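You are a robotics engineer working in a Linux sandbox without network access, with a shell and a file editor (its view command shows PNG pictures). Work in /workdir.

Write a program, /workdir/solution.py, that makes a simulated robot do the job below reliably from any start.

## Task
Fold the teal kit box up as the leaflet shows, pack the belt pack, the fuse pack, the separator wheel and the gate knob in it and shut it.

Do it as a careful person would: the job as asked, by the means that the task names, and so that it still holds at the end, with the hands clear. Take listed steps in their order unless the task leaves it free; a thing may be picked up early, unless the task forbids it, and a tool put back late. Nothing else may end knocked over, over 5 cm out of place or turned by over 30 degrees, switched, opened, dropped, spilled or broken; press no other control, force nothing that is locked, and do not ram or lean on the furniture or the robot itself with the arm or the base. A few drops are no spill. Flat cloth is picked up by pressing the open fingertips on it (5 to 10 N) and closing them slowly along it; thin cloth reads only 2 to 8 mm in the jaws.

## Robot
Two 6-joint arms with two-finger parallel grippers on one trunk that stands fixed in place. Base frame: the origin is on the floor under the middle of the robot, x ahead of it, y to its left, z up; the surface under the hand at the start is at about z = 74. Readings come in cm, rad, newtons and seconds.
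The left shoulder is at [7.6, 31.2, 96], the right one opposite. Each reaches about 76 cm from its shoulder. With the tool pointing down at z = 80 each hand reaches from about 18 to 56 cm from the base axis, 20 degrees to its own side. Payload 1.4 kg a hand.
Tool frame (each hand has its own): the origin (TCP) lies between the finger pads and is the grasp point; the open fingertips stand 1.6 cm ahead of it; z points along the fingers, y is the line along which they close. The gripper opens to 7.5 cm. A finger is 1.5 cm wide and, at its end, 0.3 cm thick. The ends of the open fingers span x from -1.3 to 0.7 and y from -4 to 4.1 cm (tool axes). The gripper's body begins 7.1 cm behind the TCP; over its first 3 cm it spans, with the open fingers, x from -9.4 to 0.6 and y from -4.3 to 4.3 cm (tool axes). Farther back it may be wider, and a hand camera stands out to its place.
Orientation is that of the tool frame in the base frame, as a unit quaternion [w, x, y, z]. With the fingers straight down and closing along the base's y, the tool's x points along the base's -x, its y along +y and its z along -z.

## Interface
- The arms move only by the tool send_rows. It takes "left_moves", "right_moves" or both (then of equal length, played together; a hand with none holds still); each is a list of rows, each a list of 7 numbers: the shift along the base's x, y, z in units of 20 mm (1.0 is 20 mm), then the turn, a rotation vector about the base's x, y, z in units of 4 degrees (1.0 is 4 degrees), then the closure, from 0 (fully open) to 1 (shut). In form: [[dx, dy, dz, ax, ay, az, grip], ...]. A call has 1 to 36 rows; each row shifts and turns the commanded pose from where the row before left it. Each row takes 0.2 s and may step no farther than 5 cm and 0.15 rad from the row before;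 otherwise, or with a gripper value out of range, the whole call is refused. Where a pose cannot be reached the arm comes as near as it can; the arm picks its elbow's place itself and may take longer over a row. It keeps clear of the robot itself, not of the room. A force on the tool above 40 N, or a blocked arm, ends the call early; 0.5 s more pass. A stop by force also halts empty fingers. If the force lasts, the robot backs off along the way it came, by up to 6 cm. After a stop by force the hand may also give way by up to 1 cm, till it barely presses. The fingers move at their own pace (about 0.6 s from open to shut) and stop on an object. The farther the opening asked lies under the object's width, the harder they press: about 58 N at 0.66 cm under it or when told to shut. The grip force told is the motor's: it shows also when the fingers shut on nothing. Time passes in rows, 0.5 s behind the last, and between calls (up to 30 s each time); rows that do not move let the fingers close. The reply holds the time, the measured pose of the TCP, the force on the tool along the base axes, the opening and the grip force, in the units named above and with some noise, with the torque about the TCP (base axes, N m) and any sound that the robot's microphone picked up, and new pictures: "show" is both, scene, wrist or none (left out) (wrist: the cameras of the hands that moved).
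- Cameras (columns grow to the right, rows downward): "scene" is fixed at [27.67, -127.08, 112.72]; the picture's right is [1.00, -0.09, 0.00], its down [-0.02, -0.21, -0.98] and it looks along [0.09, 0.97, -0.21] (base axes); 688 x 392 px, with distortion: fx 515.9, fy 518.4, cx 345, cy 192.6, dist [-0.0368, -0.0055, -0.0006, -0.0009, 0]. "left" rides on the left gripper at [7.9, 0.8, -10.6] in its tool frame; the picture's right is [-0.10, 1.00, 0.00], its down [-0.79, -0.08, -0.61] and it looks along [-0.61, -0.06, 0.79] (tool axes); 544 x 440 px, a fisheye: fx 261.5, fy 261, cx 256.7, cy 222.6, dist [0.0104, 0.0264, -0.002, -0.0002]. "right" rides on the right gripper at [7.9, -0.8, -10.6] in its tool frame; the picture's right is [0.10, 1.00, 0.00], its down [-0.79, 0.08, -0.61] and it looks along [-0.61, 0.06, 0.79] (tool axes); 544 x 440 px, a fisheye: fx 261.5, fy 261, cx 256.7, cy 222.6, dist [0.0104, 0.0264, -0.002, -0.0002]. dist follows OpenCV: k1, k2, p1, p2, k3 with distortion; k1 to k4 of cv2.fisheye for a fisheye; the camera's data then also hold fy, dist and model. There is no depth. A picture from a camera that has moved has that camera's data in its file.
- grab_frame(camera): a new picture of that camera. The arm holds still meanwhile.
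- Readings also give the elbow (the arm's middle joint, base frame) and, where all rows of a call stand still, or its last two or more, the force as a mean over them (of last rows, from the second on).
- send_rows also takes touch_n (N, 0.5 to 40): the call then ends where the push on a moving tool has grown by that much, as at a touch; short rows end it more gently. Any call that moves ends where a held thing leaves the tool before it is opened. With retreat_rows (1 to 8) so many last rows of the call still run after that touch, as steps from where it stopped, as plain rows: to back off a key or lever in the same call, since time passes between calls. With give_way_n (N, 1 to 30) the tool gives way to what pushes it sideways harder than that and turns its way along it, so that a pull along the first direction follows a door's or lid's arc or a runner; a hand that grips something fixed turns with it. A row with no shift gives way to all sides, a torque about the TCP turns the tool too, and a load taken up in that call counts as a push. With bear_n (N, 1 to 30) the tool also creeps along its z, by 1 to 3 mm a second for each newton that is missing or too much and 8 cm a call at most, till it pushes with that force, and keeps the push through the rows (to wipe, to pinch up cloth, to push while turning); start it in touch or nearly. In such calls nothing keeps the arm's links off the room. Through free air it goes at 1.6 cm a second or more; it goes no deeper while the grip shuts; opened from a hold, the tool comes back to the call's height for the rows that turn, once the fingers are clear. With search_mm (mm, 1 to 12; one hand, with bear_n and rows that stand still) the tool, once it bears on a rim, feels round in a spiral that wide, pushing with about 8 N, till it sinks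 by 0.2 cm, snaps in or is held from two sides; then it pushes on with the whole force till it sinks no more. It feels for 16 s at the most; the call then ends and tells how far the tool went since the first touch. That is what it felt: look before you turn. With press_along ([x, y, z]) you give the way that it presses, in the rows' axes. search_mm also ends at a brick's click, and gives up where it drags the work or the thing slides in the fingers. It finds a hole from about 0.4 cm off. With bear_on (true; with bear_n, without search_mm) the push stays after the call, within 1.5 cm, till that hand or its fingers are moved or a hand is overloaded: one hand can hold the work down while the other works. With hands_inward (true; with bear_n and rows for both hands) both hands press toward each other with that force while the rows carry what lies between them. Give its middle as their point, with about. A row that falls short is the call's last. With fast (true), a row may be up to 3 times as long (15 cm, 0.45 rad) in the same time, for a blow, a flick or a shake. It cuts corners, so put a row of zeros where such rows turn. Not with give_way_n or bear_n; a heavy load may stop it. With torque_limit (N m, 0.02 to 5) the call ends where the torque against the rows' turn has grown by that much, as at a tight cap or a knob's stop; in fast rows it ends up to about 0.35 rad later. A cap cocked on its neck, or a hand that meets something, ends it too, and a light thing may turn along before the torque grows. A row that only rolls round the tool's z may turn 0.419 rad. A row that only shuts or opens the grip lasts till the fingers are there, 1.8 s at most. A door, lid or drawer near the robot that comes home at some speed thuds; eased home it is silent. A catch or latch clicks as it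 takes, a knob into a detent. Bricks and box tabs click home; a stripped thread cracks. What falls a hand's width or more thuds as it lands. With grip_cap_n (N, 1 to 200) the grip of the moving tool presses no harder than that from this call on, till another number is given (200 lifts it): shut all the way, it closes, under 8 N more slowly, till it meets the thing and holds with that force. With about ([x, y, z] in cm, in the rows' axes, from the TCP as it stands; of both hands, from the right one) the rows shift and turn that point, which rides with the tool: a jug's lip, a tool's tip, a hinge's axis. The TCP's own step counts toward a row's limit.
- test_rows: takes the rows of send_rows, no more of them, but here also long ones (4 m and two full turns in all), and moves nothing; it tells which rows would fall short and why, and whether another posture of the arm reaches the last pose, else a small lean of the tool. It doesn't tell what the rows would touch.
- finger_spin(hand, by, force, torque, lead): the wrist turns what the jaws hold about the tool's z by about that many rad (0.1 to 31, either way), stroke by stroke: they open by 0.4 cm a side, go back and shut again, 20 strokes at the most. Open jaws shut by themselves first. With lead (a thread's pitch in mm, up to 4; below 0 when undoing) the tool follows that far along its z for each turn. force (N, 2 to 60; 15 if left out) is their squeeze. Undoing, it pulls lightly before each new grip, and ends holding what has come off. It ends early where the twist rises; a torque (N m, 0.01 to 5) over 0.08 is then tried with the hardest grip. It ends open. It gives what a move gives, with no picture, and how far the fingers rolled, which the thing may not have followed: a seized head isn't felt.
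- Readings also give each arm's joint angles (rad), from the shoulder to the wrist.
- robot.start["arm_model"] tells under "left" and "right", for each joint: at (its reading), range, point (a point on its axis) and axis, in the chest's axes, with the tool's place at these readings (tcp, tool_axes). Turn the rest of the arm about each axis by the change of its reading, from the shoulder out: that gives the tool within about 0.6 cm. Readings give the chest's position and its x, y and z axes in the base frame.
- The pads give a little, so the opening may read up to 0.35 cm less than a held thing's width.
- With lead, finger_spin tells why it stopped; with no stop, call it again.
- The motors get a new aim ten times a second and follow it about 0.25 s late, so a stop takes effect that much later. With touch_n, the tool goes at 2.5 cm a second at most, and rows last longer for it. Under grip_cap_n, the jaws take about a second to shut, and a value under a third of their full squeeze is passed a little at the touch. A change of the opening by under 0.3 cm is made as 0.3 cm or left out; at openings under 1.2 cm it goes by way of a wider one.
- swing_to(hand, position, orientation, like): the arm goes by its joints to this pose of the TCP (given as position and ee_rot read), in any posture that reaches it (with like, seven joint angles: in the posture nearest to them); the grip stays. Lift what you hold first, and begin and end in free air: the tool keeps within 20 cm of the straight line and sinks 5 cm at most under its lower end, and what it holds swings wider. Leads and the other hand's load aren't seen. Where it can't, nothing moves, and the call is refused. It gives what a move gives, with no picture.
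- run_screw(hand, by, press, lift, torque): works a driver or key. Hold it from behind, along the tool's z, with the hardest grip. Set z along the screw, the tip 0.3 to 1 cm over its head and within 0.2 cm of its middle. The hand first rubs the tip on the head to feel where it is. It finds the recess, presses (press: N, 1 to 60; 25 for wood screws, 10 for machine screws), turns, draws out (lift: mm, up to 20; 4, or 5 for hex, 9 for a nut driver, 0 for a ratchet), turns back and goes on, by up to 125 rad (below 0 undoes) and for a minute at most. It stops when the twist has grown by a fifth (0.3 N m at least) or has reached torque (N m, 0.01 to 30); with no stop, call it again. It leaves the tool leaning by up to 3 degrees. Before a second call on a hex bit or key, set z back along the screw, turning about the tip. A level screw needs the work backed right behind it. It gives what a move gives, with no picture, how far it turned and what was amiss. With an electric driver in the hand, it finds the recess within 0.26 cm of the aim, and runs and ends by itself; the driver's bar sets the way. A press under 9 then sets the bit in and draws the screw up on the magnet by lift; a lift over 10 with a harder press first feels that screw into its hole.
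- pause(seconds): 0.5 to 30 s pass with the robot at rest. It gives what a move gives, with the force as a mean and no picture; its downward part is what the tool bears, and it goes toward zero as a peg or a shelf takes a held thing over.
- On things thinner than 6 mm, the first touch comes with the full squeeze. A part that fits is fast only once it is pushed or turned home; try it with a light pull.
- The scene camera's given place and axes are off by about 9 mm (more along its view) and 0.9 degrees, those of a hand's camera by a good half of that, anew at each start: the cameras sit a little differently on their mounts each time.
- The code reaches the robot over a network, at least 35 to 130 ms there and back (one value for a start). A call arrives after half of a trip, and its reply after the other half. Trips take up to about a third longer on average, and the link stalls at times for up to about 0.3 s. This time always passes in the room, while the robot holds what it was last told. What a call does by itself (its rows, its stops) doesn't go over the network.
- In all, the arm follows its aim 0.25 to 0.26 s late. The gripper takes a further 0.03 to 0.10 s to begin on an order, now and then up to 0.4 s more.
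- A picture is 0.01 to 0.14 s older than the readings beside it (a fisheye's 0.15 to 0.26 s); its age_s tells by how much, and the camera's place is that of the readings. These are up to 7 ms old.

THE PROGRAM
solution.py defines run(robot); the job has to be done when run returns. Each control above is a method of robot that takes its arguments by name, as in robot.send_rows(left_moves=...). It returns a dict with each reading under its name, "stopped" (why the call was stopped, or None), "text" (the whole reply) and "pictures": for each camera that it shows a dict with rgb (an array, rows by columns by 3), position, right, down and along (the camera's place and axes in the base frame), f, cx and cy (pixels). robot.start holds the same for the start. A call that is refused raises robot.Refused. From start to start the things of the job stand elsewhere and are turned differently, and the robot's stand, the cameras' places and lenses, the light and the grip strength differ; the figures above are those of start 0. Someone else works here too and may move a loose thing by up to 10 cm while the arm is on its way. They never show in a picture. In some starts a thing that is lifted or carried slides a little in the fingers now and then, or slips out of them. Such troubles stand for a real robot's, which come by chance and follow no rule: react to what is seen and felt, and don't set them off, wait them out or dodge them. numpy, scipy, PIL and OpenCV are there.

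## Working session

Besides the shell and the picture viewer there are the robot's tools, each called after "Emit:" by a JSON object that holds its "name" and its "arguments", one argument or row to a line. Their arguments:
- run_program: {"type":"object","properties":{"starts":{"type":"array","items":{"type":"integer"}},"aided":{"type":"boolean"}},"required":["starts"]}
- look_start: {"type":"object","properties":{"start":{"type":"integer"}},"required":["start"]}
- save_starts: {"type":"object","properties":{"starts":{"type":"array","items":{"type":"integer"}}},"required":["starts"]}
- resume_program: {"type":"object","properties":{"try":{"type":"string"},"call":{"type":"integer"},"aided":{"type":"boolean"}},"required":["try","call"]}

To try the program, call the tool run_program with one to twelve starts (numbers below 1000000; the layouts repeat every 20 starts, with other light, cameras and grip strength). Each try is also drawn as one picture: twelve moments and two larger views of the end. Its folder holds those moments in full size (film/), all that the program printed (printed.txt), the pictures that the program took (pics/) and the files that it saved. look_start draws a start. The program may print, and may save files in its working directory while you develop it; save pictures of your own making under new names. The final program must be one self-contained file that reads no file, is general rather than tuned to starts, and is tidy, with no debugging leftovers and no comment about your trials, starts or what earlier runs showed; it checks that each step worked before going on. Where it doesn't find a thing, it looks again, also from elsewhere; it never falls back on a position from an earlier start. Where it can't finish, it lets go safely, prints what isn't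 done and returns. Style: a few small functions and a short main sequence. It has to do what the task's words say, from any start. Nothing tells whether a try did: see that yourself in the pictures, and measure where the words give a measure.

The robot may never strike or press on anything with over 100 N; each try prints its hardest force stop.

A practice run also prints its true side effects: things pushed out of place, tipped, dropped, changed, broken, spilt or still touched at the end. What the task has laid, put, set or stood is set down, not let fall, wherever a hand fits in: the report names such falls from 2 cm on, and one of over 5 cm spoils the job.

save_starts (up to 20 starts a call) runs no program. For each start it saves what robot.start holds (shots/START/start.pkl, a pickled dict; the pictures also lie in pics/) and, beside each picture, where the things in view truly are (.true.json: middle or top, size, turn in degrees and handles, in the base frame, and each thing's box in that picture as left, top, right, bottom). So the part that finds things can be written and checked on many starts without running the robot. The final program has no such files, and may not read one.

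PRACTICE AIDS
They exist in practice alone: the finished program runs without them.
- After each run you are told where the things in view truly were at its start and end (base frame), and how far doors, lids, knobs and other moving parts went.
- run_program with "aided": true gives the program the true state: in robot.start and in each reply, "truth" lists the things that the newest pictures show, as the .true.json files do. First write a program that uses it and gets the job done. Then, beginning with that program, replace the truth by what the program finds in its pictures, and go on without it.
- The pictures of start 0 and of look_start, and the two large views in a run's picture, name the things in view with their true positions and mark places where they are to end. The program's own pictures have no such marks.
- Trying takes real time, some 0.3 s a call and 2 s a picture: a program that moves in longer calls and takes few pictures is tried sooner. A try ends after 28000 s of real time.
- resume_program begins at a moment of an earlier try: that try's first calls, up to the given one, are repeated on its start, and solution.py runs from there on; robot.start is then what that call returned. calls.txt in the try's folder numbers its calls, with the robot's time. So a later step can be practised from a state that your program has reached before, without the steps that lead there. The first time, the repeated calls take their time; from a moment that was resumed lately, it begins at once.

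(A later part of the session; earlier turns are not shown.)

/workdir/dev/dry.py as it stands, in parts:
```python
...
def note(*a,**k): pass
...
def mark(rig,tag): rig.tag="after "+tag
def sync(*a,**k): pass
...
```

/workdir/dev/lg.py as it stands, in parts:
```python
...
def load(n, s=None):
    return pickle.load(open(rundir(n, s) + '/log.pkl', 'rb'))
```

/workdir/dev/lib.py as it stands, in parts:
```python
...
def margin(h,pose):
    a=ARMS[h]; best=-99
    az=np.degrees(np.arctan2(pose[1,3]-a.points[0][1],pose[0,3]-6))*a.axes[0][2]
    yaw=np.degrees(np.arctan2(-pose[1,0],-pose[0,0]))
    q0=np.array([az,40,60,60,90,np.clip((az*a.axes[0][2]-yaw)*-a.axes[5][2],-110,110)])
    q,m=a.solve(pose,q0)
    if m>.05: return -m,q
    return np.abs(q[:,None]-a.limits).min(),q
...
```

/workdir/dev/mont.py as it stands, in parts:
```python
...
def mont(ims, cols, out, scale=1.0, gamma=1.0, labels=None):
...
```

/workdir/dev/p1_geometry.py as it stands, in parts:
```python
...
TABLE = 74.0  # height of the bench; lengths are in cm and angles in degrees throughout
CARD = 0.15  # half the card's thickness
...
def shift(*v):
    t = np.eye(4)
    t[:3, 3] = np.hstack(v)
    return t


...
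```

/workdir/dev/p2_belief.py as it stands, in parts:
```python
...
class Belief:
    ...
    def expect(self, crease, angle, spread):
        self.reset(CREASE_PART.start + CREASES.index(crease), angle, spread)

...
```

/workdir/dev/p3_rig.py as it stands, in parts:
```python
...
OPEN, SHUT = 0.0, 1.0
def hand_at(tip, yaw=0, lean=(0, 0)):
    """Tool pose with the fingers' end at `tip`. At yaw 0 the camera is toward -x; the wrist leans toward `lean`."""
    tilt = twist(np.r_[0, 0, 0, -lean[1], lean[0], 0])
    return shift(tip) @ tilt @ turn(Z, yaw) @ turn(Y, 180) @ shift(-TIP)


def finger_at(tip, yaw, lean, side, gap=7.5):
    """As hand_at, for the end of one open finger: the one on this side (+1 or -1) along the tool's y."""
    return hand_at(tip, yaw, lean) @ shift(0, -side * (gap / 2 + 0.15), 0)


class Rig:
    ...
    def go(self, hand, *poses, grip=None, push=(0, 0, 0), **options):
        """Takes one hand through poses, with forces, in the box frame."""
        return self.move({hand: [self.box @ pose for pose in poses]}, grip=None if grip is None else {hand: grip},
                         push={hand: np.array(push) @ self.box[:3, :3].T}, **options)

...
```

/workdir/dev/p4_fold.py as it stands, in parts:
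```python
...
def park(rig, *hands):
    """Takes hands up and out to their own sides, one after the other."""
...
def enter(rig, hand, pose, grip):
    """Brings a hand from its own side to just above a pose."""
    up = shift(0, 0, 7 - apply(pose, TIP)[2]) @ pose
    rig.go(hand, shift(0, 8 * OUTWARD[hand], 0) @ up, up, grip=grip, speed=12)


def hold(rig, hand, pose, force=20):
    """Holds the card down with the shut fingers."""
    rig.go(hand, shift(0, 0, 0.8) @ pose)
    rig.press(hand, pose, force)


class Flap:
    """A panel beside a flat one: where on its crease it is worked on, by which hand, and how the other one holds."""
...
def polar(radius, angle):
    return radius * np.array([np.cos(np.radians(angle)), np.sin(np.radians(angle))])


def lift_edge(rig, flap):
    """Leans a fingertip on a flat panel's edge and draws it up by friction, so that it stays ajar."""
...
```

```bash
cd /workdir/dev; cat dbg.py mk.py dry.py lib.py opt.py e14.py show.py
```

```text
# ---- development helpers
import pickle, time
np.set_printoptions(precision=2, suppress=True, linewidth=170)
TRUE_NAMES = {"front wall": "front", "wall top": "rim", "inner wall": "inner", "back wall": "back", "lid": "lid", "lid flap": "flap",
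              "left side": "near side", "right side": "far side", "left lid wing": "near wing", "right lid wing": "far wing",
              "left front ear": "near front ear", "right front ear": "far front ear", "left back ear": "near back ear", "right back ear": "far back ear"}

def true_angles(truth):
    return {TRUE_NAMES[t["name"][13:]]: t["now"] for t in truth or [] if t["name"][13:] in TRUE_NAMES and "now" in t}

def true_box(truth):
    for t in truth or []:
        if t["name"] == "teal kit box":
            return t["centre"], t["yaw"], t.get("tilt")

def overlay(belief, view, x=None, scale=1):
    im = cv2.resize(view.picture["rgb"][..., ::-1], None, fx=scale, fy=scale, interpolation=cv2.INTER_CUBIC)
    x = belief.x if x is None else x
    poses = panel_poses(belief.angles(x)); stack = np.array(list(poses.values()))[EDGE_PANEL]
    pts = np.einsum("nij,nj->ni", stack[:, :3, :3], EDGE_POINTS) + stack[:, :3, 3]
    C = inv(belief.camera(view, x)) @ belief.box(x)
    vis = first_hit(poses, inv(C)[:3, 3], pts) > 0.99
    for p, cut in zip(project(view.picture, apply(C, pts[vis])), EDGE_CUT[vis]):
        cv2.circle(im, tuple(np.int32((p + .5) * scale - .5)), 1, (0, 0, 255) if cut else (255, 0, 255), -1)
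    return im

class Logged:
    """Records every call for offline study."""
    def __init__(self, robot):
        self._r, self.start, self.Refused = robot, robot.start, robot.Refused
        self.log = [("start", {}, robot.start)]
        self.angles, self.boxtrue, self.n = true_angles(robot.start.get("truth")), true_box(robot.start.get("truth")), 0
        self.marks = {}; self.n0 = 0
    def __getattr__(self, name):
        def call(**kw):
            r = getattr(self._r, name)(**kw)
            self.n += 1
            self.log.append((name, kw, r))
            if r.get("pictures"):
                self.fresh = true_angles(r.get("truth")); self.angles.update(self.fresh); self.boxtrue = true_box(r.get("truth")) or self.boxtrue
            odd = [x for x in r.get("text", "").split("\n") if x and not x.startswith(("left_", "right_", "time_s", "chest", "left joints", "right joints", "taken", "stops so far"))]
            if odd or r.get("stopped"): print("   !", self.n + self.n0, [x[:150].replace("out of reach, approached as far as the arm can", "") for x in odd] or r.get("stopped"))
            return r
        return call

def note(rig, tag, hands=HANDS, cam=None, side=0, gap=7.5):
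    R = rig.robot
    s = "%3d %-10s" % (R.n + getattr(R, "n0", 0), tag)
    for h in hands:
        P = TIP + [0, side * (rig.now[h + "_grip_width"] / 2 + .15), 0]
        aim, tip = apply(inv(rig.box) @ rig.goal[h], P), apply(inv(rig.box) @ rig.pose(h), P)
        s += " %s %s off %s tilt %s F %s" % (h[0], tip.round(1), (tip - aim).round(1), between(rig.goal[h], rig.pose(h))[3:5].round(), np.round(rig.box[:3, :3].T @ rig.now[h + "_force"]))
    if cam:
        for c in cam.split(): R.grab_frame(camera=c)
        s += " | " + " ".join("%s=%.0f" % ("".join(w[:2] for w in k.split()), v) for k, v in R.angles.items() if abs(v) > 0.5) + " " + str(R.boxtrue)
    print(s)

def short(k): return "".join(w[:2] for w in k.split())

def compare(rig, tag):
    R = rig.robot; B = rig.belief; sd = dict(zip(CREASES, np.sqrt(np.diag(B.cov))[CREASE_PART])); A = B.angles()
    print("%3d %-10s t %.0f box %s true %s |" % (R.n + R.n0, tag, rig.now["time_s"], B.x[BOX_PART], R.boxtrue),
          " ".join("%s %.0f/%.0f~%.0f" % (short(k), R.angles.get(k, 0), A[k], sd[k]) for k in CREASES if abs(R.angles.get(k, 0)) > 1 or abs(A[k]) > 1))

def mark(rig, name):
    """Remembers the state for resume_program."""
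    R = rig.robot
    n = R.n + getattr(R, "n0", 0)
    R.marks[name] = dict(n=n, x=rig.belief.x.tolist(), cov=rig.belief.cov.tolist(), aim={h: a.tolist() for h, a in rig.aim.items()}, grip={h: float(g) for h, g in rig.grip.items()}, goal={h: a.tolist() for h, a in rig.goal.items()}, push={h: a.tolist() for h, a in rig.push.items()},
                         angles=dict(R.angles), model={"arm_model": R.model["arm_model"], "chest position": R.model["chest position"]}, extra=getattr(rig, "extra", None))
    print("MARK", name, n)

def run(robot):
    R = Logged(robot)
    R.model = robot.start
    if STATE:
        R.model = STATE["model"]; R.start = dict(robot.start, **R.model); R.n0 = STATE["n"]; R.angles = dict(STATE["angles"])
    rig = Rig(R)
    if STATE:
        rig.belief.x, rig.belief.cov = np.array(STATE["x"]), np.array(STATE["cov"])
        rig.aim, rig.grip, rig.extra = {h: np.array(a) for h, a in STATE["aim"].items()}, STATE["grip"], STATE["extra"]
        rig.goal = {h: np.array(STATE["goal"][h]) if "goal" in STATE else rig.belief.error(h, read_joints(rig.now, h)) @ rig.aim[h] for h in HANDS}
        if "push" in STATE: rig.push = {h: np.array(a) for h, a in STATE["push"].items()}
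    try:
        main(rig)
    finally:
        pickle.dump(R.log, open("log.pkl", "wb")); pickle.dump(R.marks, open("marks.pkl", "wb"))

def sync(rig, hands=HANDS):
    """Development only: takes the crease angles from the truth."""
    rig.robot.grab_frame(camera="scene")
    views = [rig.view(h) for h in hands]
    for k, a in rig.robot.angles.items():
        rig.belief.expect(k, a, 1)
    rig.belief.loosen(0.3, 1)
    for v in views:
        rig.belief.see(v)
#!/usr/bin/env python3
"""mk.py experiment.py [run mark]"""
import sys, glob, pickle, os, re
os.chdir('/workdir/dev')
from lg import rundir
src=''.join(open(f).read() for f in sorted(glob.glob('p[0-8]_*.py')))+open('dbg.py').read()+'\n\n'+open(sys.argv[1]).read()
state=None
if len(sys.argv)>2:
    a=sys.argv[2].split(':'); d=rundir(a[0], int(a[1]) if len(a)>1 else None)
    state=pickle.load(open(d+'/marks.pkl','rb'))[sys.argv[3]]; print('resume',os.path.basename(d),state['n'])
src+='\nSTATE = '+repr(state).replace('np.float64','float')+'\n'
compile(src,'solution.py','exec')
open('/workdir/solution.py','w').write(src)
#!/usr/bin/env python3
"""dry.py experiment.py [run mark]: plays an experiment on ideal arms and prints tight clearances."""
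import sys, traceback
from lib import *
class DryRobot:
    def __init__(s): s.start=dict(S2); s.angles={}; s.n=0; s.n0=0; s.boxtrue=None
    def pause(s,seconds): return s.rig.now
    def grab_frame(s,camera): pass
class DryRig(Rig):
    verbose="-v" in sys.argv
    def look(s,*a,**k): return 100,100
    def set(s,h,pose,push,grip):
        q,_=s.belief.arms[h].solve(pose,read_joints(s.now,h)); s.now=dict(s.now)
        s.now[h+"_joint angles"]=np.insert(np.radians(q),2,0); s.now[h+"_position"]=pose[:3,3]
        s.now[h+"_ee_rot"]=np.roll(Rotation.from_matrix(pose[:3,:3]).as_quat(),1); s.now[h+"_force"]=-2*push; s.now[h+"_grip_width"]=7.5*(1-grip)
        return q
    def send(s,rows,**o):
        w=dict(apart=(99,),plate=(99,),lim=(99,),low=(99,),card=(99,),elbow=(999,))
        n=len(next(iter(rows.values())))
        for i in range(n):
            for h in rows:
                s.aim[h],s.goal[h],s.push[h],s.grip[h]=rows[h][i]; s.set(h,*rows[h][i][1:])
            for kind,poses in (("pose",s.goal),("aim",s.aim)):
                Q={h:s.belief.arms[h].solve(poses[h],read_joints(s.now,h))[0] for h in HANDS}
                S={h:spheres(h,poses[h],7.5*(1-s.grip[h]),Q[h]) for h in HANDS}
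                d,a,b=gap_between(S["left"],S["right"]); w["apart"]=min(w["apart"],(round(d,1),i,kind,int(a),int(b)))
                for h in rows:
                    w["plate"]=min(w["plate"],(round(plate_gap(S[h]),1),i,kind,h))
                    m=np.abs(Q[h][:,None]-ARMS[h].limits); w["lim"]=min(w["lim"],(round(m.min()),i,h,int(m.min(1).argmin())))
                    w["elbow"]=min(w["elbow"],(round(Q[h][2]),i,h))
                    if kind=="pose":
                        body=np.r_[S[h][:len(TOOLS)],S[h][-22:]]
                        w["low"]=min(w["low"],(round((body[:,2]-body[:,3]).min()-TABLE,1),i,h))
                        d,name=card_gap(S[h] if s.free else body,s.box,s.belief.angles()); w["card"]=min(w["card"],(round(d,1),i,h,name))
        bad={k:tuple(float(x) if isinstance(x,np.floating) else x for x in v) for k,v in w.items() if v[0]<dict(apart=2.5,plate=1.8,lim=6,low=2.8,card=1,elbow=40)[k] or s.verbose}
        if bad:
            st=[f"{f.name}:{f.lineno}" for f in traceback.extract_stack() if f.filename=="<string>" and f.name not in("move","go","<genexpr>","<module>")]
            print(s.tag,">".join(st),"rows",n,bad)
        s.robot.n+=1
        return True
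    def move(s,paths,speed=10,**k):
        s.free=speed>=8
        return Rig.move(s,paths,speed,**k)
def note(*a,**k): pass
def compare(rig,tag): pass
def mark(rig,tag): rig.tag="after "+tag
def sync(*a,**k): pass
args=[a for a in sys.argv[1:] if a[0]!="-"]
exec(open(args[0]).read())
R=DryRobot(); rig=R.rig=DryRig(R); rig.tag="start"; rig.belief.x[BOX_PART]=37.5,-11.5,0
if len(args)>1:
    a=args[1].split(':'); M=pickle.load(open(rundir(a[0], int(a[1]) if len(a)>1 else None)+'/marks.pkl','rb'))[args[2]]
    rig.belief.x[44:]=M["x"][44:]; rig.extra=M.get("extra")
    for h in HANDS:
        rig.goal[h]=rig.aim[h]=np.array(M["goal"][h]); rig.grip[h]=M["grip"][h]
        rig.now=dict(rig.now); rig.now[h+"_joint angles"]=np.insert(np.radians(margin(h,rig.goal[h])[1]),2,0); rig.set(h,rig.goal[h],np.zeros(3),rig.grip[h])
main(rig); print("calls",R.n)
import glob, os
os.chdir('/workdir/dev')
exec(''.join(open(f).read() for f in sorted(glob.glob('p[0-8]_*.py')))+open('dbg.py').read())
from lg import *
from mont import mont
def start(s): return pickle.load(open(f'/workdir/shots/{s}/start.pkl','rb'))
def truth(s):
    import json
    d={}
    for c in ['scene','left','right']:
        for t in json.load(open(f'/workdir/shots/{s}/pics/000_{c}.true.json'))['things']:
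            d[t['name']]=t
    return d
def camera_of(pic): return frame(pic["position"], [pic[a] for a in ("right", "down", "along")])
S2=start(2); ARMS={h:Arm(S2,h) for h in HANDS}
def margin(h,pose):
    a=ARMS[h]; best=-99
    az=np.degrees(np.arctan2(pose[1,3]-a.points[0][1],pose[0,3]-6))*a.axes[0][2]
    yaw=np.degrees(np.arctan2(-pose[1,0],-pose[0,0]))
    q0=np.array([az,40,60,60,90,np.clip((az*a.axes[0][2]-yaw)*-a.axes[5][2],-110,110)])
    q,m=a.solve(pose,q0)
    if m>.05: return -m,q
    return np.abs(q[:,None]-a.limits).min(),q
def belief_at(n,name,s=None):
    M=pickle.load(open(rundir(n,s)+'/marks.pkl','rb'))[name]
    B=Belief(M['model']); B.x=np.array(M['x']); B.cov=np.array(M['cov']); return B
def views_of(L):
    out=[]
    for i,(name,kw,r) in enumerate(L):
        if 'left_position' in r: now=r
        for h in HANDS:
            if h in r.get('pictures',{}) and name!='start':
                v=View(h,r['pictures'][h],now); v.i=i; v.truth=r.get('truth'); v.now=now; out.append(v)
    return out

# ---- rough shape of an arm, as spheres (offline planning only)
def _toolspheres():
    S=[]
    for x in (-8,-5.5,-3,-0.7):
        for y in (-2.9,0,2.9): S.append((x,y,-8.6,1.7))
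    for x in (-6,-2.5):
        for y in (-3.5,0,3.5): S.append((x,y,-11,2))
    S+= [(-4.3,0,-14,3.2),(2.5,0,-10,1.8),(5,0,-10.5,2),(8.3,0,-11,2.8)]
    return np.array(S,float)
TOOLS=_toolspheres()
def spheres(h,pose,gap=7.5,q=None):
    if q is None: m,q=margin(h,pose)
    tool,P,A=ARMS[h].chain(q)
    S=[np.c_[apply(pose,TOOLS[:,:3]),TOOLS[:,3]]]
    F=[(x,s*(gap/2+0.15+0.07*(1.6-z)),z,0.3+0.07*(1.6-z)) for s in (-1,1) for z in (1.3,0,-1.5,-3,-4.5,-6) for x in np.arange(0.3,-1.3-(1.6-z)*0.93,-1.2)]
    F=np.array(F); S.append(np.c_[apply(pose,F[:,:3]),F[:,3]])
    c=P[5]-pose[:3,2]*3.6; out=unit(P[4]-c)
    S.append([[*(c+out*k),3.3] for k in (0,3.5,7)])
    S.append([[*P[3],3.6],[*(P[3]+out*4),3.2]])
    S.append([[*((P[3]+c)/2+out*5.5),3.2]])
    S.append([[*(P[2]+(P[3]-P[2])*t),4.3] for t in np.linspace(0,0.9,8)])
    S.append([[*(P[1]+(P[2]-P[1])*t),4.5] for t in np.linspace(0,1,8)])
    return np.vstack(S)
def gap_between(a,b):
    d=np.linalg.norm(a[:,None,:3]-b[None,:,:3],axis=-1)-a[:,None,3]-b[None,:,3]
    i,j=np.unravel_index(d.argmin(),d.shape); return d.min(),i,j
def plate_gap(a):
    a=a[:-8]; d=np.c_[np.maximum(a[:,0]-17,0),np.maximum(np.maximum(80-a[:,2],a[:,2]-86),0)]
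    return (np.linalg.norm(d,axis=1)-a[:,3]).min()
def check(B,left=None,right=None,gl=0,gr=7.5):
    out=[];S={}
    for h,p,g in (("left",left,gl),("right",right,gr)):
        if p is None: continue
        m,q=margin(h,B@p); S[h]=spheres(h,B@p,g,q)
        out.append("%s lim %.0f elbow %.0f plate %.1f low %.1f"%(h[0],m,q[2],plate_gap(S[h]),(S[h][:len(TOOLS),2]-S[h][:len(TOOLS),3]).min()-TABLE))
    if len(S)==2: out.append("apart %.1f (%d,%d)"%gap_between(S["left"],S["right"]))
    return " | ".join(out)
def card_gap(S, box, angles):
    best=(99,None)
    for name,pose in panel_poses(angles).items():
        p=apply(inv(box@pose),S[:,:3]); c=np.array(PANELS[name][3]); n=unit((np.roll(c,-1,0)-c)[:,::-1]*[1,-1])
        out=np.maximum((p[:,:2]@n.T-(c*n).sum(1)).max(1),0)
        d=(np.hypot(out,p[:,2])-S[:,3]-CARD).min()
        if d<best[0] and abs((box@pose)[2,2])<0.99: best=(d,name)
    return best
from lib import *
def score(B,worker,keys,holder,verbose=False,angles={}):
    h=OTHER[worker]; m,q=margin(h,B@holder)
    if m<0: return m-20
    SH=spheres(h,B@holder,0,q); SH2=spheres(h,B@shift(0,0,4)@holder,0)
    low=lambda S:(S[:22,2]-S[:22,3]).min()-TABLE
    sc=dict(hlim=(m-8)/3,hplate=plate_gap(SH)-2,hlow=low(SH)-3.2,helbow=(q[2]-45)/3,hcard=card_gap(SH,B,angles)[0]-1.2)
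    for i,(pose,push,gap) in enumerate(keys):
        m,q=margin(worker,B@pose)
        if m<0: return m-20
        P=ARMS[worker].lead(q,np.array(push,float))@B@pose if np.any(push) else B@pose
        S=spheres(worker,P,gap,None if np.any(push) else q)
        sc["apart%d"%i]=gap_between(S,SH)[0]-2.5; sc["plate%d"%i]=plate_gap(S)-1.8; sc["lim%d"%i]=(m-6)/3; sc["elbow%d"%i]=(q[2]-42)/3; sc["low%d"%i]=low(S)-3
    if verbose: print({k:round(float(v),1) for k,v in sorted(sc.items(),key=lambda kv:kv[1])[:5]})
    return min(sc.values())
def search(f,lo,hi,n=250,seed=0):
    rng=np.random.default_rng(seed); lo,hi=np.array(lo,float),np.array(hi,float)
    best=max(((f(p),tuple(p)) for p in rng.uniform(lo,hi,(n//3,len(lo)))))
    for k in range(n):
        p=np.clip(best[1]+rng.normal(size=len(lo))*(hi-lo)*0.2*(1-k/n)*(rng.random(len(lo))<.5),lo,hi); s=f(p)
        if s>best[0]: best=(s,tuple(p))
    print(round(best[0],2),np.round(best[1],1)); f(np.array(best[1]),True); return best
def main(rig):
    park(rig, "left", "right")
    near = Flap("near side", "left", (-9.65, 0.5), (-1, 0), 5.5, 6, hand_at((1.5, -5.5, CARD), 60, (10, -28)))
    fold(rig, near, 137); mark(rig, "near")
from lib import *
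import sys
# show.py run prev mark hand side first last
n,prev,name,h,side,a,b=sys.argv[1:8]
B=belief_at(prev,name); n0=pickle.load(open(rundir(prev)+'/marks.pkl','rb'))[name]['n']
for i,(name,kw,r) in enumerate(load(n)):
    if int(a)<=i+n0<=int(b) and h+"_position" in r:
        T=inv(B.box())@B.error(h,read_joints(r,h))@read_pose(r,h)
        print(i+n0,name,len(kw.get(h+"_moves",[])),"tip",apply(T,TIP+int(side)*(r[h+"_grip_width"]/2+.15)*Y),"lean",np.degrees(-T[:2,2]).round(1),"F",r[h+"_force"],"w",r[h+"_grip_width"])
```

View /workdir/start0/pics/000_scene.png

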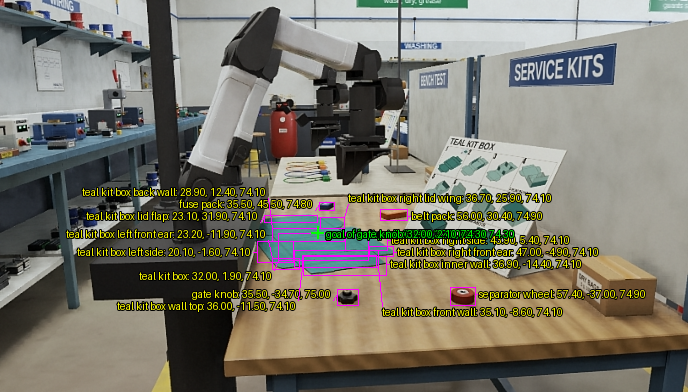

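```bash
cd /workdir; ls; ls runs; ls runs/030_start7 runs/030_start7/pics runs/030_start7/film; cat runs/030_start7/printed.txt; cat dev/mont.py dev/lg.py; python3 -c "
import json
d=json.load(open('shots/7/pics/000_scene.true.json'))
for t in d['things']: print({k:v for k,v in t.items() if k!='box'})
print([k for k in d if k!='things'])
"
```

```text
dev
pics
runs
shots
solution.py
start0
002_start2
003_start2
003_start6
004_start2
005_start2
006_start2
007_start2
008_start2
009_start2
010_start2
011_start2
012_start2
013_start2
014_start2
015_start2
016_start2
017_start2
018_start7
019_start7
020_start7
021_start7
022_start7
023_start7
024_start7
025_start7
026_start7
027_start7
028_start7
029_start7
030_start7
runs/030_start7:
calls.txt
film
film.png
log.pkl
marks.pkl
pics
printed.txt
solution.py

runs/030_start7/film:
00_105s.png
01_113s.png
02_113s.png
03_121s.png
04_130s.png
05_130s.png
06_139s.png
07_139s.png
08_147s.png
09_155s.png
10_155s.png
11_159s.png

runs/030_start7/pics:
091_right.json
091_right.png
106_left.json
106_left.png
113_left.json
113_left.png
115_left.json
115_left.png
 75 held       r [ 1.7 -5.6  0.1] off [ 0.2 -0.1  0.1] tilt [-0. -0.] F [ 2. -0. 20.]
 77 down       l [-16.8   1.2  -0.2] off [-0.4  0.7  0.2] tilt [1. 1.] F [ 2.  1. 13.]
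 78 edge       l [-14.9   1.2   0.5] off [ 0.2  0.7 -0.5] tilt [ 2. -0.] F [-8.  0. -5.]
 79 lifted     l [-12.7   1.6   3.8] off [ 0.3  1.1 -0.5] tilt [ 3. -1.] F [-11.   3.   0.] | fabaea=-1 newi=1 nesi=42 fafrea=-1 fasi=81 ([40.5, -11.9, 74.1], -1.0, 0)
 84 bent       l [-6.5  0.6  2.6] off [ 0.1  0.1 -0.2] tilt [-0.  0.] F [-6.  1.  5.] | nefrea=-3 fabaea=-1 newi=1 nesi=136 fafrea=-1 fasi=81 nebaea=-3 ([40.5, -11.8, 74.1], -1.0, 0)
 87 near side  t 151 box [ 40.17 -12.18  -1.03] true ([40.5, -11.8, 74.1], -1.0, 0) | nesi 80/89~0 nefrea -1/0~0 nebaea -1/0~0 fasi 81/86~0 fafrea -1/0~0 fabaea -1/0~0
MARK near 89
import sys, cv2, numpy as np
def mont(ims, cols, out, scale=1.0, gamma=1.0, labels=None):
    ims=[cv2.imread(i) if isinstance(i,str) else i for i in ims]
    H=max(i.shape[0] for i in ims); W=max(i.shape[1] for i in ims)
    o=[]
    for k,i in enumerate(ims):
        c=np.zeros((H,W,3),np.uint8); c[:i.shape[0],:i.shape[1]]=i
        c=(255*(c/255.)**gamma).astype(np.uint8)
        c=cv2.resize(c,None,fx=scale,fy=scale,interpolation=cv2.INTER_CUBIC if scale>1 else cv2.INTER_AREA)
        if labels: cv2.putText(c,str(labels[k]),(4,16),0,0.5,(0,0,0),3); cv2.putText(c,str(labels[k]),(4,16),0,0.5,(0,255,255),1)
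        o.append(c)
    while len(o)%cols: o.append(o[0]*0)
    cv2.imwrite(out,np.vstack([np.hstack(o[r:r+cols]) for r in range(0,len(o),cols)]))
import pickle, glob, sys
def rundir(n, s=None):
    g = sorted(glob.glob('/workdir/runs/%03d_*' % int(n)))
    return g[0] if s is None else [x for x in g if ('start%d_' % s) in x + '_'][0]
def load(n, s=None):
    return pickle.load(open(rundir(n, s) + '/log.pkl', 'rb'))
{'name': 'teal kit box', 'centre': [33.8, -2.8, 74.1], 'size': [19.3, 16.3, 0.3], 'yaw': 13.0, 'tilt': 0, 'foot_top_z': [74.0, 74.3]}
{'name': 'belt pack', 'centre': [61.7, 39.8, 74.9], 'size': [7.5, 4.5, 1.8], 'yaw': -46.0, 'tilt': 0, 'foot_top_z': [74.0, 75.8]}
{'name': 'teal kit box inside', 'top': [33.7, -2.6, 74.3], 'size': [16.6, 12.6], 'yaw': 13.0}
{'name': 'fuse pack', 'centre': [41.7, 32.3, 74.8], 'size': [5.5, 3.5, 1.7], 'yaw': -117.0, 'tilt': 0, 'foot_top_z': [74.0, 75.7]}
{'name': 'separator wheel', 'centre': [29.7, -37.4, 74.9], 'size': [4.4, 4.4, 1.8], 'yaw': 55.0, 'tilt': 0, 'foot_top_z': [74.0, 75.8]}
{'name': 'gate knob', 'centre': [45.6, -39.8, 75.0], 'size': [4.0, 4.0, 2.0], 'yaw': 88.0, 'tilt': 0, 'foot_top_z': [74.0, 76.0]}
{'name': 'teal kit box back wall', 'centre': [31.3, 7.9, 74.1], 'moves': 'turns', 'axis': [0.97, 0.22, 0.0], 'pivot': [31.9, 5.2, 74.1], 'now': -0.0, 'shut_open': [90.0, 0.0]}
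{'name': 'teal kit box lid', 'centre': [29.0, 18.0, 74.1], 'moves': 'turns', 'axis': [0.97, 0.22, 0.0], 'pivot': [30.7, 10.5, 74.1], 'now': 0.0, 'shut_open': [90.0, 0.0]}
{'name': 'teal kit box front wall', 'centre': [36.2, -13.4, 74.1], 'moves': 'turns', 'axis': [-0.97, -0.22, 0.0], 'pivot': [35.6, -10.7, 74.1], 'now': -0.0, 'shut_open': [90.0, 0.0]}
{'name': 'teal kit box wall top', 'centre': [36.9, -16.4, 74.1], 'moves': 'turns', 'axis': [-0.97, -0.22, 0.0], 'pivot': [36.8, -16.1, 74.1], 'now': -0.0, 'shut_open': [90.0, 0.0]}
{'name': 'teal kit box left front ear', 'centre': [24.1, -16.0, 74.1], 'handles': [[25.7, -18.0, 74.1]], 'moves': 'turns', 'axis': [-0.97, -0.22, 0.0], 'pivot': [23.4, -13.2, 74.1], 'now': -0.0, 'shut_open': [90.0, 0.0]}
{'name': 'teal kit box right lid wing', 'centre': [39.9, 20.9, 74.1], 'handles': [[41.4, 22.6, 74.1]], 'moves': 'turns', 'axis': [0.22, -0.97, 0.0], 'pivot': [37.9, 20.1, 74.1], 'now': 0.0, 'shut_open': [90.0, 0.0]}
{'name': 'teal kit box inner wall', 'centre': [37.6, -19.4, 74.1], 'handles': [[38.0, -21.3, 74.1]], 'moves': 'turns', 'axis': [-0.97, -0.22, 0.0], 'pivot': [37.0, -16.8, 74.1], 'now': -0.0, 'shut_open': [90.0, 0.0]}
{'name': 'teal kit box right back ear', 'centre': [43.4, 10.5, 74.1], 'handles': [[42.5, 12.6, 74.1]], 'moves': 'turns', 'axis': [0.97, 0.22, 0.0], 'pivot': [44.2, 7.6, 74.1], 'now': 0.0, 'shut_open': [90.0, 0.0]}
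{'name': 'teal kit box left lid wing', 'centre': [17.9, 15.8, 74.1], 'handles': [[15.8, 16.7, 74.1]], 'moves': 'turns', 'axis': [-0.22, 0.97, 0.0], 'pivot': [20.0, 15.9, 74.1], 'now': 0.0, 'shut_open': [90.0, 0.0]}
{'name': 'teal kit box left side', 'centre': [21.7, -5.6, 74.1], 'moves': 'turns', 'axis': [-0.22, 0.97, 0.0], 'pivot': [24.4, -4.9, 74.1], 'now': 0.0, 'shut_open': [90.0, 0.0]}
['time_s']
```

```bash
cd /workdir; ls pics | head -30; python3 -c "
import sys; sys.path.insert(0,'dev')
from mont import mont
mont(['runs/030_start7/pics/115_left.png','runs/030_start7/film/11_159s.png'],2,'/tmp/a.png')"
```

```text
a.png
b.png
```

View /tmp/a.png

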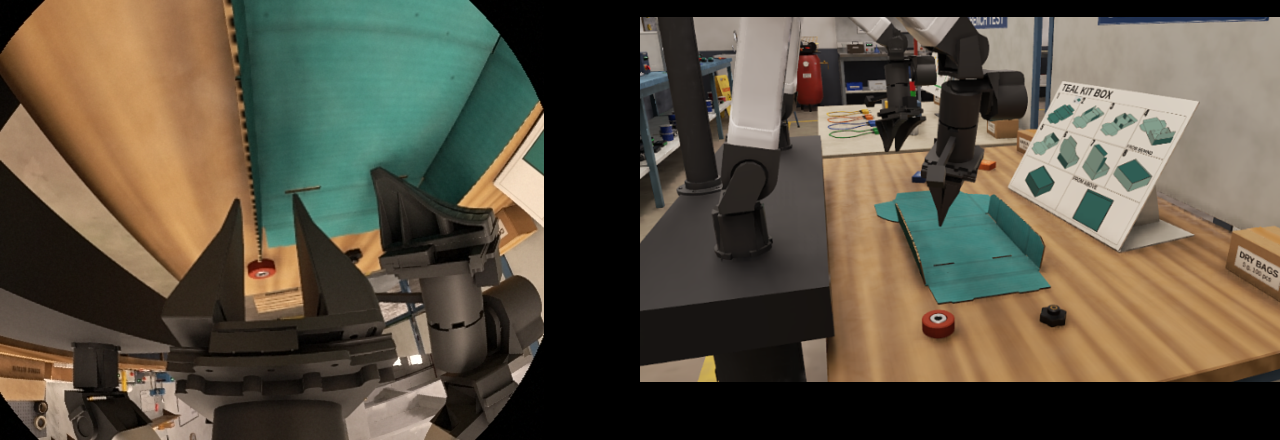

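```bash
cd /workdir/dev; cat > e16.py <<'EOF'
def fold_ear(rig, side, end, peak=165, wait=1.0):
    s, e = {"near": -1, "far": 1}[side], {"front": -1, "back": 1}[end]
    hand, name = ("right" if e < 0 else "left"), f"{side} {end} ear"
    wall = 9.65 + 4.5 / np.tan(np.radians(rig.belief.angles()[side + " side"]))

    def at(angle, z=3.0, radius=4.2):
        along, inward = polar(radius, angle)
        inward += np.interp(angle, (60, 130), (-0.6, 0.15))
        gap = max(0, inward + np.interp(angle, (0, 110, 140), (0.0, 1.8, 0.15)))
        return hand_at((s * (wall - inward + gap / 2), e * (7.8 + along + 1.9), z), -90 * e, (0, 22 * e)), 1 - gap / 7.5

    angles = np.r_[-20, 0, np.linspace(20, peak, 11)]
    poses, grips = zip(*[at(a) for a in angles])
    rig.go(hand, at(-20, 7.5)[0], grip=SHUT, speed=10)
    rig.go(hand, *poses[:8], grip=grips[:8], speed=4)
    note(rig, "ear 90", [hand], cam=hand)
    rig.go(hand, *poses[8:], grip=grips[8:], speed=3)
    note(rig, "ear peak", [hand], cam=hand)
    print(rig.now[hand + "_grip_width"], rig.now[hand + "_finger_force"], rig.now["time_s"])
    back = [at(a) for a in (140, 120, 100, 80)] + [at(70, 4.5), at(70, 8)]
    poses, grips = zip(*back)
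    rig.go(hand, *poses, grip=grips, speed=6)
    note(rig, "ear free", [hand], cam=hand)
    rig.belief.expect(name, 88, 8)


def main(rig):
    sync(rig)
    holder = hand_at((-0.5, -2, CARD), 0, (-12, -20))
    enter(rig, "right", holder, SHUT); hold(rig, "right", holder, 12)
    enter(rig, "left", hand_at((11, 12, 8), -90, (0, 22)), SHUT)
    for side in "far", "near":
        fold_ear(rig, side, "back")
    park(rig, "left", "right"); sync(rig); mark(rig, "back")
    holder = hand_at((-0.5, 2, CARD), 0, (-12, 20))
    enter(rig, "left", holder, SHUT); hold(rig, "left", holder, 12)
    enter(rig, "right", hand_at((11, -12, 8), 90, (0, -22)), SHUT)
    for side in "far", "near":
        fold_ear(rig, side, "front")
    park(rig, "right", "left"); sync(rig); mark(rig, "ears")
EOF
./dry.py e16.py 30 near
```

```text
Traceback (most recent call last):
  File "/workdir/dev/./dry.py", line 57, in <module>
    main(rig); print("calls",R.n)
    ~~~~^^^^^
  File "<string>", line 31, in main
  File "<string>", line 573, in enter
  File "<string>", line 510, in go
  File "/workdir/dev/./dry.py", line 43, in move
    return Rig.move(s,paths,speed,**k)
           ~~~~~~~~^^^^^^^^^^^^^^^^^^^
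  File "<string>", line 495, in move
  File "<string>", line 473, in aims
lib.Failed: a place is out of the left arm's reach
```

```bash
cd /workdir/dev; cat > t13.py <<'EOF'
from lib import *
B=shift(40.2,-12,TABLE+CARD)
print(ARMS["left"].limits.T, ARMS["right"].limits.T)
for h,s in (("left",1),("right",-1)):
  for yaw in (0,-30*s,-60*s):
    for lean in ((-12,20*s),(0,20*s),(0,0),(10,20*s)):
        m,q=margin(h,B@hand_at((-0.5,2*s,CARD),yaw,lean)); print(h,yaw,lean,round(m,1),q.round())
EOF
python3 t13.py; sed -n 31p e16.py
```

```text
[[-148.  -88.    2.  -88.    2. -118.]
 [ 173.  118.  175.   88.  178.  118.]] [[-148.  -88.    2.  -88.    2. -118.]
 [ 173.  118.  175.   88.  178.  118.]]
left 0 (-12, 20) 63.5 [44. 55. 79. 24. 84. 45.]
left 0 (0, 20) 45.8 [41. 64. 60. 42. 75. 43.]
left 0 (0, 0) -2.0 [46. 77. 32. 70. 90. 46.]
left 0 (10, 20) 24.8 [39. 79. 33. 63. 68. 40.]
left -30 (-12, 20) 61.2 [47. 56. 74. 27. 85. 18.]
left -30 (0, 20) 42.4 [44. 66. 54. 46. 76. 15.]
left -30 (0, 0) -3.4 [48. 92.  2. 85. 90. 18.]
left -30 (10, 20) -0.1 [41. 87. 14. 73. 68. 13.]
left -60 (-12, 20) 60.9 [ 49.  56.  74.  27.  86. -10.]
left -60 (0, 20) 42.7 [ 46.  65.  55.  45.  76. -12.]
left -60 (0, 0) -3.5 [51. 92.  2. 85. 90. -9.]
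left -60 (10, 20) 15.3 [ 44.  84.  17.  71.  69. -15.]
right 0 (-12, -20) 57.4 [ 16.  34. 118.  11.  74.  18.]
right 0 (0, -20) 58.0 [ 14.  43. 102.  30.  71.  15.]
right 0 (0, 0) 46.8 [23. 46. 93. 41. 90. 23.]
right 0 (10, -20) 41.9 [13. 52. 87. 46. 68. 12.]
right 30 (-12, -20) 57.2 [ 19.  33. 118.  11.  75.  -8.]
right 30 (0, -20) 58.0 [ 18.  41. 102.  30.  71. -11.]
right 30 (0, 0) 46.1 [26. 47. 92. 42. 90. -4.]
right 30 (10, -20) 41.9 [ 17.  50.  88.  46.  68. -14.]
right 60 (-12, -20) 54.2 [ 23.  31. 121.   9.  76. -35.]
right 60 (0, -20) 59.8 [ 21.  39. 106.  28.  71. -38.]
right 60 (0, 0) 47.3 [ 29.  45.  94.  41.  90. -31.]
right 60 (10, -20) 43.8 [ 19.  47.  92.  44.  68. -41.]
    enter(rig, "left", hand_at((11, 12, 8), -90, (0, 22)), SHUT)
```

```bash
cd /workdir/dev; python3 - <<'EOF'
s=open('e16.py').read()
s=s.replace('-90 * e, (0, 22 * e))','-90 * e, (-12 * (s > 0 and e > 0), 22 * e))').replace('hand_at((11, 12, 8), -90, (0, 22))','hand_at((11, 12, 8), -90, (-12, 22))')
open('e16.py','w').write(s)
EOF
./dry.py e16.py 30 near
```

```text
start main:33>fold_ear:17 rows 10 {'apart': (1.3, 9, 'pose', 50, 2)}
1.3870399894305883 0.1 0.0
start main:33>fold_ear:22 rows 11 {'apart': (2.0, 0, 'pose', 0, 14)}
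1.3870399894305883 0.1 0.0
after back main:39>fold_ear:17 rows 10 {'apart': (2.0, 9, 'aim', 82, 2)}
1.3870399894305883 0.1 0.0
after back main:39>fold_ear:22 rows 11 {'apart': (2.3, 0, 'pose', 0, 79)}
1.3870399894305883 0.1 0.0
calls 30
```

```bash
cd /workdir/dev; sed -i 's/hand_at((-0.5, -2, CARD), 0, (-12, -20))/hand_at((-1, -4, CARD), 0, (-12, -22))/; s/hand_at((-0.5, 2, CARD), 0, (-12, 20))/hand_at((-1, 3.5, CARD), 0, (-12, 20))/' e16.py; ./dry.py e16.py 30 near && ./mk.py e16.py 30 near
```

```text
1.3870399894305883 0.1 0.0
1.3870399894305883 0.1 0.0
1.3870399894305883 0.1 0.0
1.3870399894305883 0.1 0.0
calls 30
resume 030_start7 89
```

Emit:
{"name": "resume_program", "arguments": {
  "try": "030_start7",
  "call": 89,
  "aided": true
}}

```text
start 7: the program ran to its end; ended at 243 s after 50 calls; force stops 0; side effects: none; picture: runs/031_start7/film.png
truly, at the start (base frame, cm): teal kit box middle [33.8, -2.8, 74.1], turned 13.0 degrees; belt pack middle [61.7, 39.8, 74.9], turned -46.0 degrees; teal kit box inside top [33.7, -2.6, 74.3], turned 13.0 degrees; fuse pack middle [41.7, 32.3, 74.8], turned -117.0 degrees; separator wheel middle [29.7, -37.4, 74.9], turned 55.0 degrees; gate knob middle [45.6, -39.8, 75.0], turned 88.0 degrees; teal kit box back wall middle [31.3, 7.9, 74.1], turned to -0.0 degrees (shut 90.0, open 0.0); teal kit box lid middle [29.0, 18.0, 74.1], turned to 0.0 degrees (shut 90.0, open 0.0); teal kit box front wall middle [36.2, -13.4, 74.1], turned to -0.0 degrees (shut 90.0, open 0.0); teal kit box wall top middle [36.9, -16.4, 74.1], turned to -0.0 degrees (shut 90.0, open 0.0); teal kit box left front ear middle [24.1, -16.0, 74.1], turned to -0.0 degrees (shut 90.0, open 0.0); teal kit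 box right lid wing middle [39.9, 20.9, 74.1], turned to 0.0 degrees (shut 90.0, open 0.0); teal kit box inner wall middle [37.6, -19.4, 74.1], turned to -0.0 degrees (shut 90.0, open 0.0); teal kit box right back ear middle [43.4, 10.5, 74.1], turned to 0.0 degrees (shut 90.0, open 0.0); teal kit box left lid wing middle [17.9, 15.8, 74.1], turned to 0.0 degrees (shut 90.0, open 0.0); teal kit box left side middle [21.7, -5.6, 74.1], turned to 0.0 degrees (shut 90.0, open 0.0)
truly, at the end (base frame, cm): teal kit box middle [40.7, -12.0, 74.1], turned -2.0 degrees; belt pack middle [61.7, 39.8, 74.9], turned -46.0 degrees; teal kit box inside top [40.7, -11.8, 74.3], turned -2.0 degrees; fuse pack middle [41.7, 32.3, 74.8], turned -117.0 degrees; separator wheel middle [29.7, -37.4, 74.9], turned 55.0 degrees; gate knob middle [45.6, -39.8, 75.0], turned 88.0 degrees; teal kit box left front ear middle [32.9, -19.8, 77.5], turned to 83.4 degrees (shut 90.0, open 0.0); teal kit box wall top middle [40.1, -26.0, 74.2], turned to -0.0 degrees (shut 90.0, open 0.0); teal kit box inner wall middle [39.9, -29.0, 74.2], turned to -0.0 degrees (shut 90.0, open 0.0); teal kit box front wall middle [40.2, -22.9, 74.2], turned to 0.0 degrees (shut 90.0, open 0.0); teal kit box lid flap middle [42.0, 19.2, 74.2], turned to 0.1 degrees (shut 90.0, open 0.0); teal kit box right front ear middle [47.6, -20.5, 77.4], turned to 82.5 degrees (shut 90.0, open 0.0); teal kit box left side middle [30.4, -11.6, 76.9], turned to 77.6 degrees (shut 90.0, open 0.0); teal kit box left lid wing middle [30.3, 10.1, 74.2], turned to 0.7 degrees (shut 90.0, open 0.0); teal kit box lid middle [41.6, 9.3, 74.1], turned to -0.0 degrees (shut 90.0, open 0.0); teal kit box right side middle [50.8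, -12.4, 76.9], turned to 78.4 degrees (shut 90.0, open 0.0)
truly, parts that move: teal kit box back wall turns from 90 (shut) to 0 (open) degrees: -0 at the start, -1.8 to 0.1 on the way, 0.1 at the end; teal kit box lid turns from 90 (shut) to 0 (open) degrees: 0 at the start, 0 to 0 on the way, -0 at the end; teal kit box front wall turns from 90 (shut) to 0 (open) degrees: -0 at the start, -0 to 0.6 on the way, 0 at the end; teal kit box wall top turns from 90 (shut) to 0 (open) degrees: -0 at the start, -0 to -0 on the way, -0 at the end; teal kit box left front ear turns from 90 (shut) to 0 (open) degrees: -0 at the start, -3 to 164.6 on the way, 83.4 at the end; teal kit box right lid wing turns from 90 (shut) to 0 (open) degrees: 0 at the start, 0 to 0.3 on the way, 0.3 at the end; teal kit box inner wall turns from 90 (shut) to 0 (open) degrees: -0 at the start, -0 to -0 on the way, -0 at the end; teal kit box right back ear turns from 90 (shut) to 0 (open) degrees: 0 at the start, -1.1 to 167.2 on the way, 83.9 at the end
 98 ear 90     l [ 9.9 13.2  3.3] off [0.8 3.7 0.3] tilt [ 8. -2.] F [-4. 18.  7.] | ba=-2 fr=1 nefrea=-1 fabaea=30 newi=1 nesi=80 fafrea=-1 fasi=96 nebaea=-1 ([40.5, -11.9, 74.2], -1.0, 0)
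100 ear peak   l [10.   6.1  3.1] off [0.2 0.4 0.1] tilt [ 1. -1.] F [-7.  8.  1.] | nefrea=-1 fabaea=167 newi=1 nesi=80 fafrea=-1 fasi=85 nebaea=-1 ([40.7, -12.1, 74.1], -2.0, 0)
1.38 0.5 177.2
102 ear free   l [ 9.1 11.2  7.6] off [ 0.   0.1 -0.4] tilt [ 0. -0.] F [ 2. -1. -2.] | nefrea=-1 fabaea=84 newi=1 nesi=80 fafrea=-1 fasi=82 nebaea=-1 ([40.7, -12.1, 74.1], -2.0, 0)
105 ear 90     l [-8.4  9.6  3.2] off [0.5 0.1 0.2] tilt [-0. -1.] F [-3.  5.  2.] | nefrea=-1 fabaea=84 newi=1 nesi=86 fafrea=-1 fasi=82 nebaea=79 ([40.7, -12.1, 74.1], -2.0, 0)
107 ear peak   l [-9.7  6.6  3. ] off [-0.1  0.9  0. ] tilt [ 2. -0.] F [-1.  6.  6.] | nefrea=-1 fabaea=84 newi=1 nesi=82 fafrea=-1 fasi=82 nebaea=152 ([40.7, -12.1, 74.1], -2.0, 0)
1.41 0.1 190.4
109 ear free   l [-8.9 11.1  7.7] off [ 0.1 -0.1 -0.3] tilt [-0. -1.] F [-1. -1. -2.] | nefrea=-1 fabaea=84 newi=1 nesi=78 fafrea=-1 fasi=82 nebaea=79 ([40.7, -12.1, 74.1], -2.0, 0)
MARK back 115
122 ear 90     r [ 8.2 -9.9  2.9] off [-0.6 -0.4 -0.1] tilt [-1.  2.] F [-4. -1.  0.] | nefrea=-1 fabaea=84 newi=1 nesi=78 fafrea=83 fasi=89 nebaea=78 ([40.7, -12.1, 74.1], -2.0, 0)
124 ear peak   r [ 9.6 -6.   3.1] off [ 0.1 -0.4  0.1] tilt [-1.  0.] F [-6. -2.  1.] | nefrea=-1 fabaea=84 newi=1 nesi=78 fafrea=162 fasi=83 nebaea=78 ([40.7, -12.1, 74.1], -2.0, 0)
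1.41 1.1 219.6
126 ear free   r [  9.1 -11.2   7.6] off [ 0.2 -0.1 -0.4] tilt [-1. -0.] F [ 0.  1. -2.] | nefrea=-1 fabaea=84 newi=1 nesi=78 fafrea=83 fasi=78 nebaea=78 ([40.7, -12.1, 74.1], -2.0, 0)
129 ear 90     r [-8.8 -9.8  3.1] off [ 0.4 -0.3  0.1] tilt [-1. -1.] F [-1. -2.  3.] | nefrea=85 fabaea=84 newi=1 nesi=89 fafrea=83 fasi=78 nebaea=78 ([40.7, -12.1, 74.1], -2.0, 0)
131 ear peak   r [-10.1  -6.    2.9] off [-0.2 -0.4 -0.1] tilt [-1.  1.] F [ 3. -1. -0.] | nefrea=165 fabaea=84 newi=1 nesi=81 fafrea=83 fasi=78 nebaea=78 ([40.7, -12.1, 74.1], -2.0, 0)
1.41 0.6 232.3
133 ear free   r [ -9.  -11.3   7.8] off [ 0.2 -0.2 -0.2] tilt [-1. -0.] F [ 1.  0. -2.] | nefrea=84 fabaea=84 newi=1 nesi=78 fafrea=83 fasi=78 nebaea=78 ([40.7, -12.1, 74.1], -2.0, 0)
MARK ears 139
```

View /workdir/runs/031_start7/film.png

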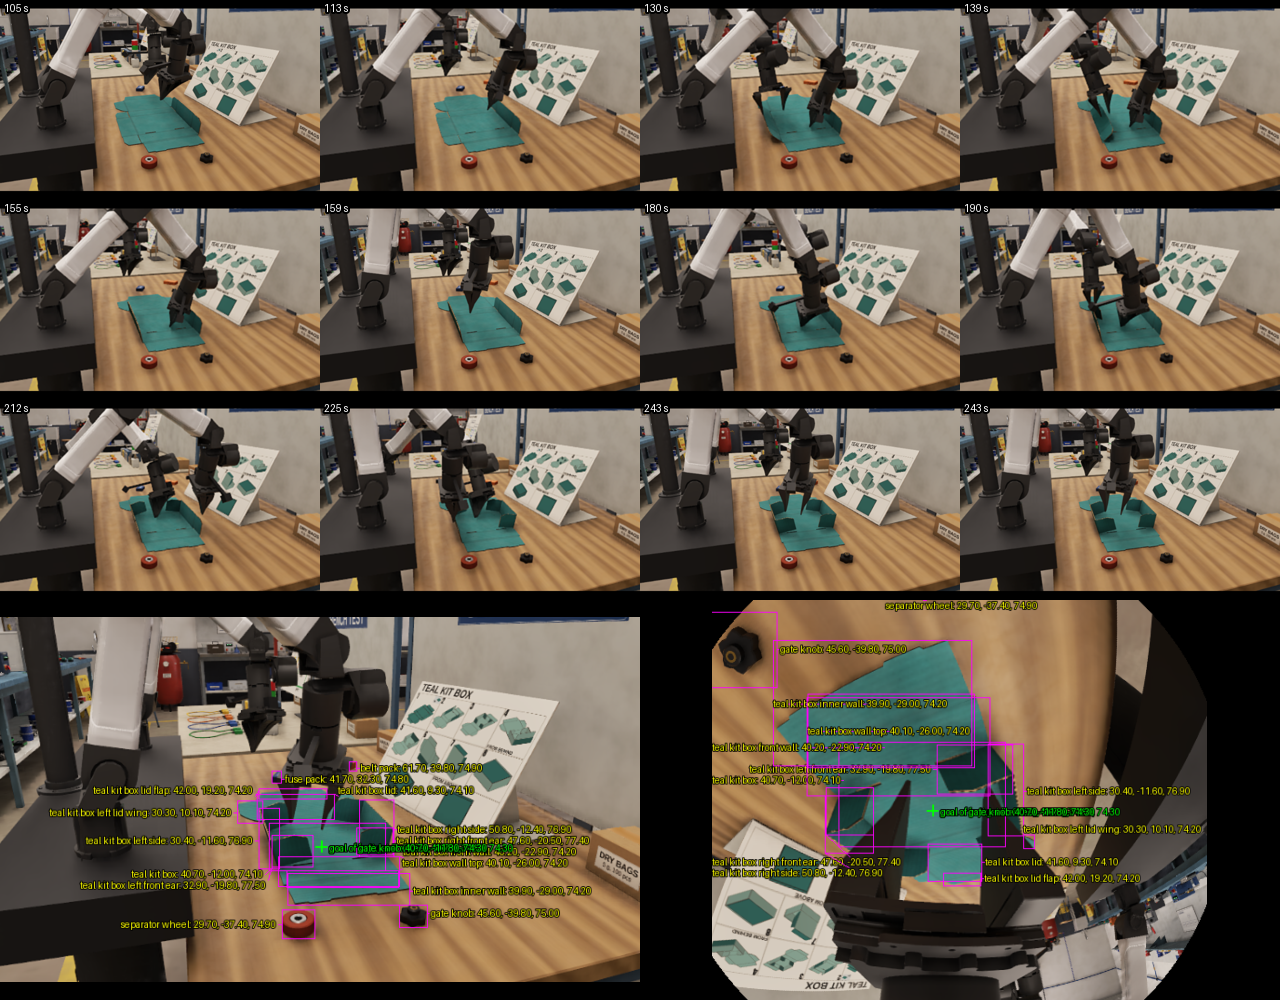

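```bash
cd /workdir/dev; cat > e17.py <<'EOF'
def roll_way(front):
    """(pose, push, grip) for the shut fingers pushing the front flap up, over and down."""
    def at(x, z, lean, outer=0.7):
        gap = max(0, outer - x - 0.3) / np.cos(np.radians(lean))
        return finger_at(front.spot + x * front.out + z * Z, 0, (0, -lean), 1, gap), 1 - gap / 7.5
    def force(angle, n):
        x, z = polar(n, angle + 90)
        return x * front.out + z * Z
    L = front.length
    up = [(*at(*polar(L, a) - (-0.3, 1.8), 15), -3 * front.out) for a in (20, 35, 50, 65, 80, 90)]
    over = [(*at(*polar(4.3, a) + (0, 5.6), 15), force(a, 5)) for a in (105, 120, 135, 150, 165, 180)]
    down = [(*at(*polar(3.7, a) + (-0.68, 5.49) - polar(0.3, a + 90), np.interp(a, (195, 255), (15, 0)), np.interp(a, (195, 255), (0.5, 0.25))),
             -4 * Z * (a < 250)) for a in (195, 210, 225, 240, 255, 270)]
    return at, up, over, down


def play(rig, hand, way, speed):
    poses, grips, pushes = zip(*way)
    return rig.go(hand, *poses, grip=grips, push=pushes, speed=speed)


def main(rig):
    front = Flap("front", "right", (0, -8.17), (0, -1), 11.43, 12, hand_at((-1, 3, CARD), 0, (-12, 20)))
    enter(rig, "left", front.holder, SHUT); hold(rig, "left", front.holder, 22)
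    enter(rig, "right", front.at(front.length + 1, 0), OPEN)
    print(lift_edge(rig, front))
    note(rig, "ajar", ["right"], cam="right")
    mark(rig, "ajar")
    at, up, over, down = roll_way(front)
    rig.go("right", at(13.5, 2.2, 15)[0], grip=SHUT, speed=5)
    rig.go("right", at(13, 0.6, 15)[0], speed=5)
    play(rig, "right", up, 4)
    note(rig, "up", ["right"], cam="right left", side=1); mark(rig, "up")
    play(rig, "right", over[:3], 3)
    note(rig, "over1", ["right"], cam="left", side=1)
    play(rig, "right", over[3:], 3)
    note(rig, "over2", ["right"], cam="right left", side=1); mark(rig, "over")
    play(rig, "right", down[:3], 2)
    note(rig, "down1", ["right"], cam="left", side=1)
    play(rig, "right", down[3:], 2)
    note(rig, "down2", ["right"], cam="right left scene", side=1); mark(rig, "down")
    print(rig.now["right_grip_width"], rig.now["right_finger_force"])
EOF
./dry.py e17.py 31 ears && ./mk.py e17.py 31 ears
```

```text
  8 down       r [  0.  -20.9  -0.4] off [0. 0. 0.] tilt [-0. -0.] F [ 0.  0. 14.]
  9 edge       r [  0.  -19.5   1.8] off [ 0.  0. -0.] tilt [-0. -0.] F [ -0. -18.   0.]
 10 lifted     r [ -0.  -15.7   8.5] off [0. 0. 0.] tilt [ 0. -0.] F [ -0. -18.   0.] |  None
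True
0.9300000000000008 0.1
calls 18
resume 031_start7 139
```

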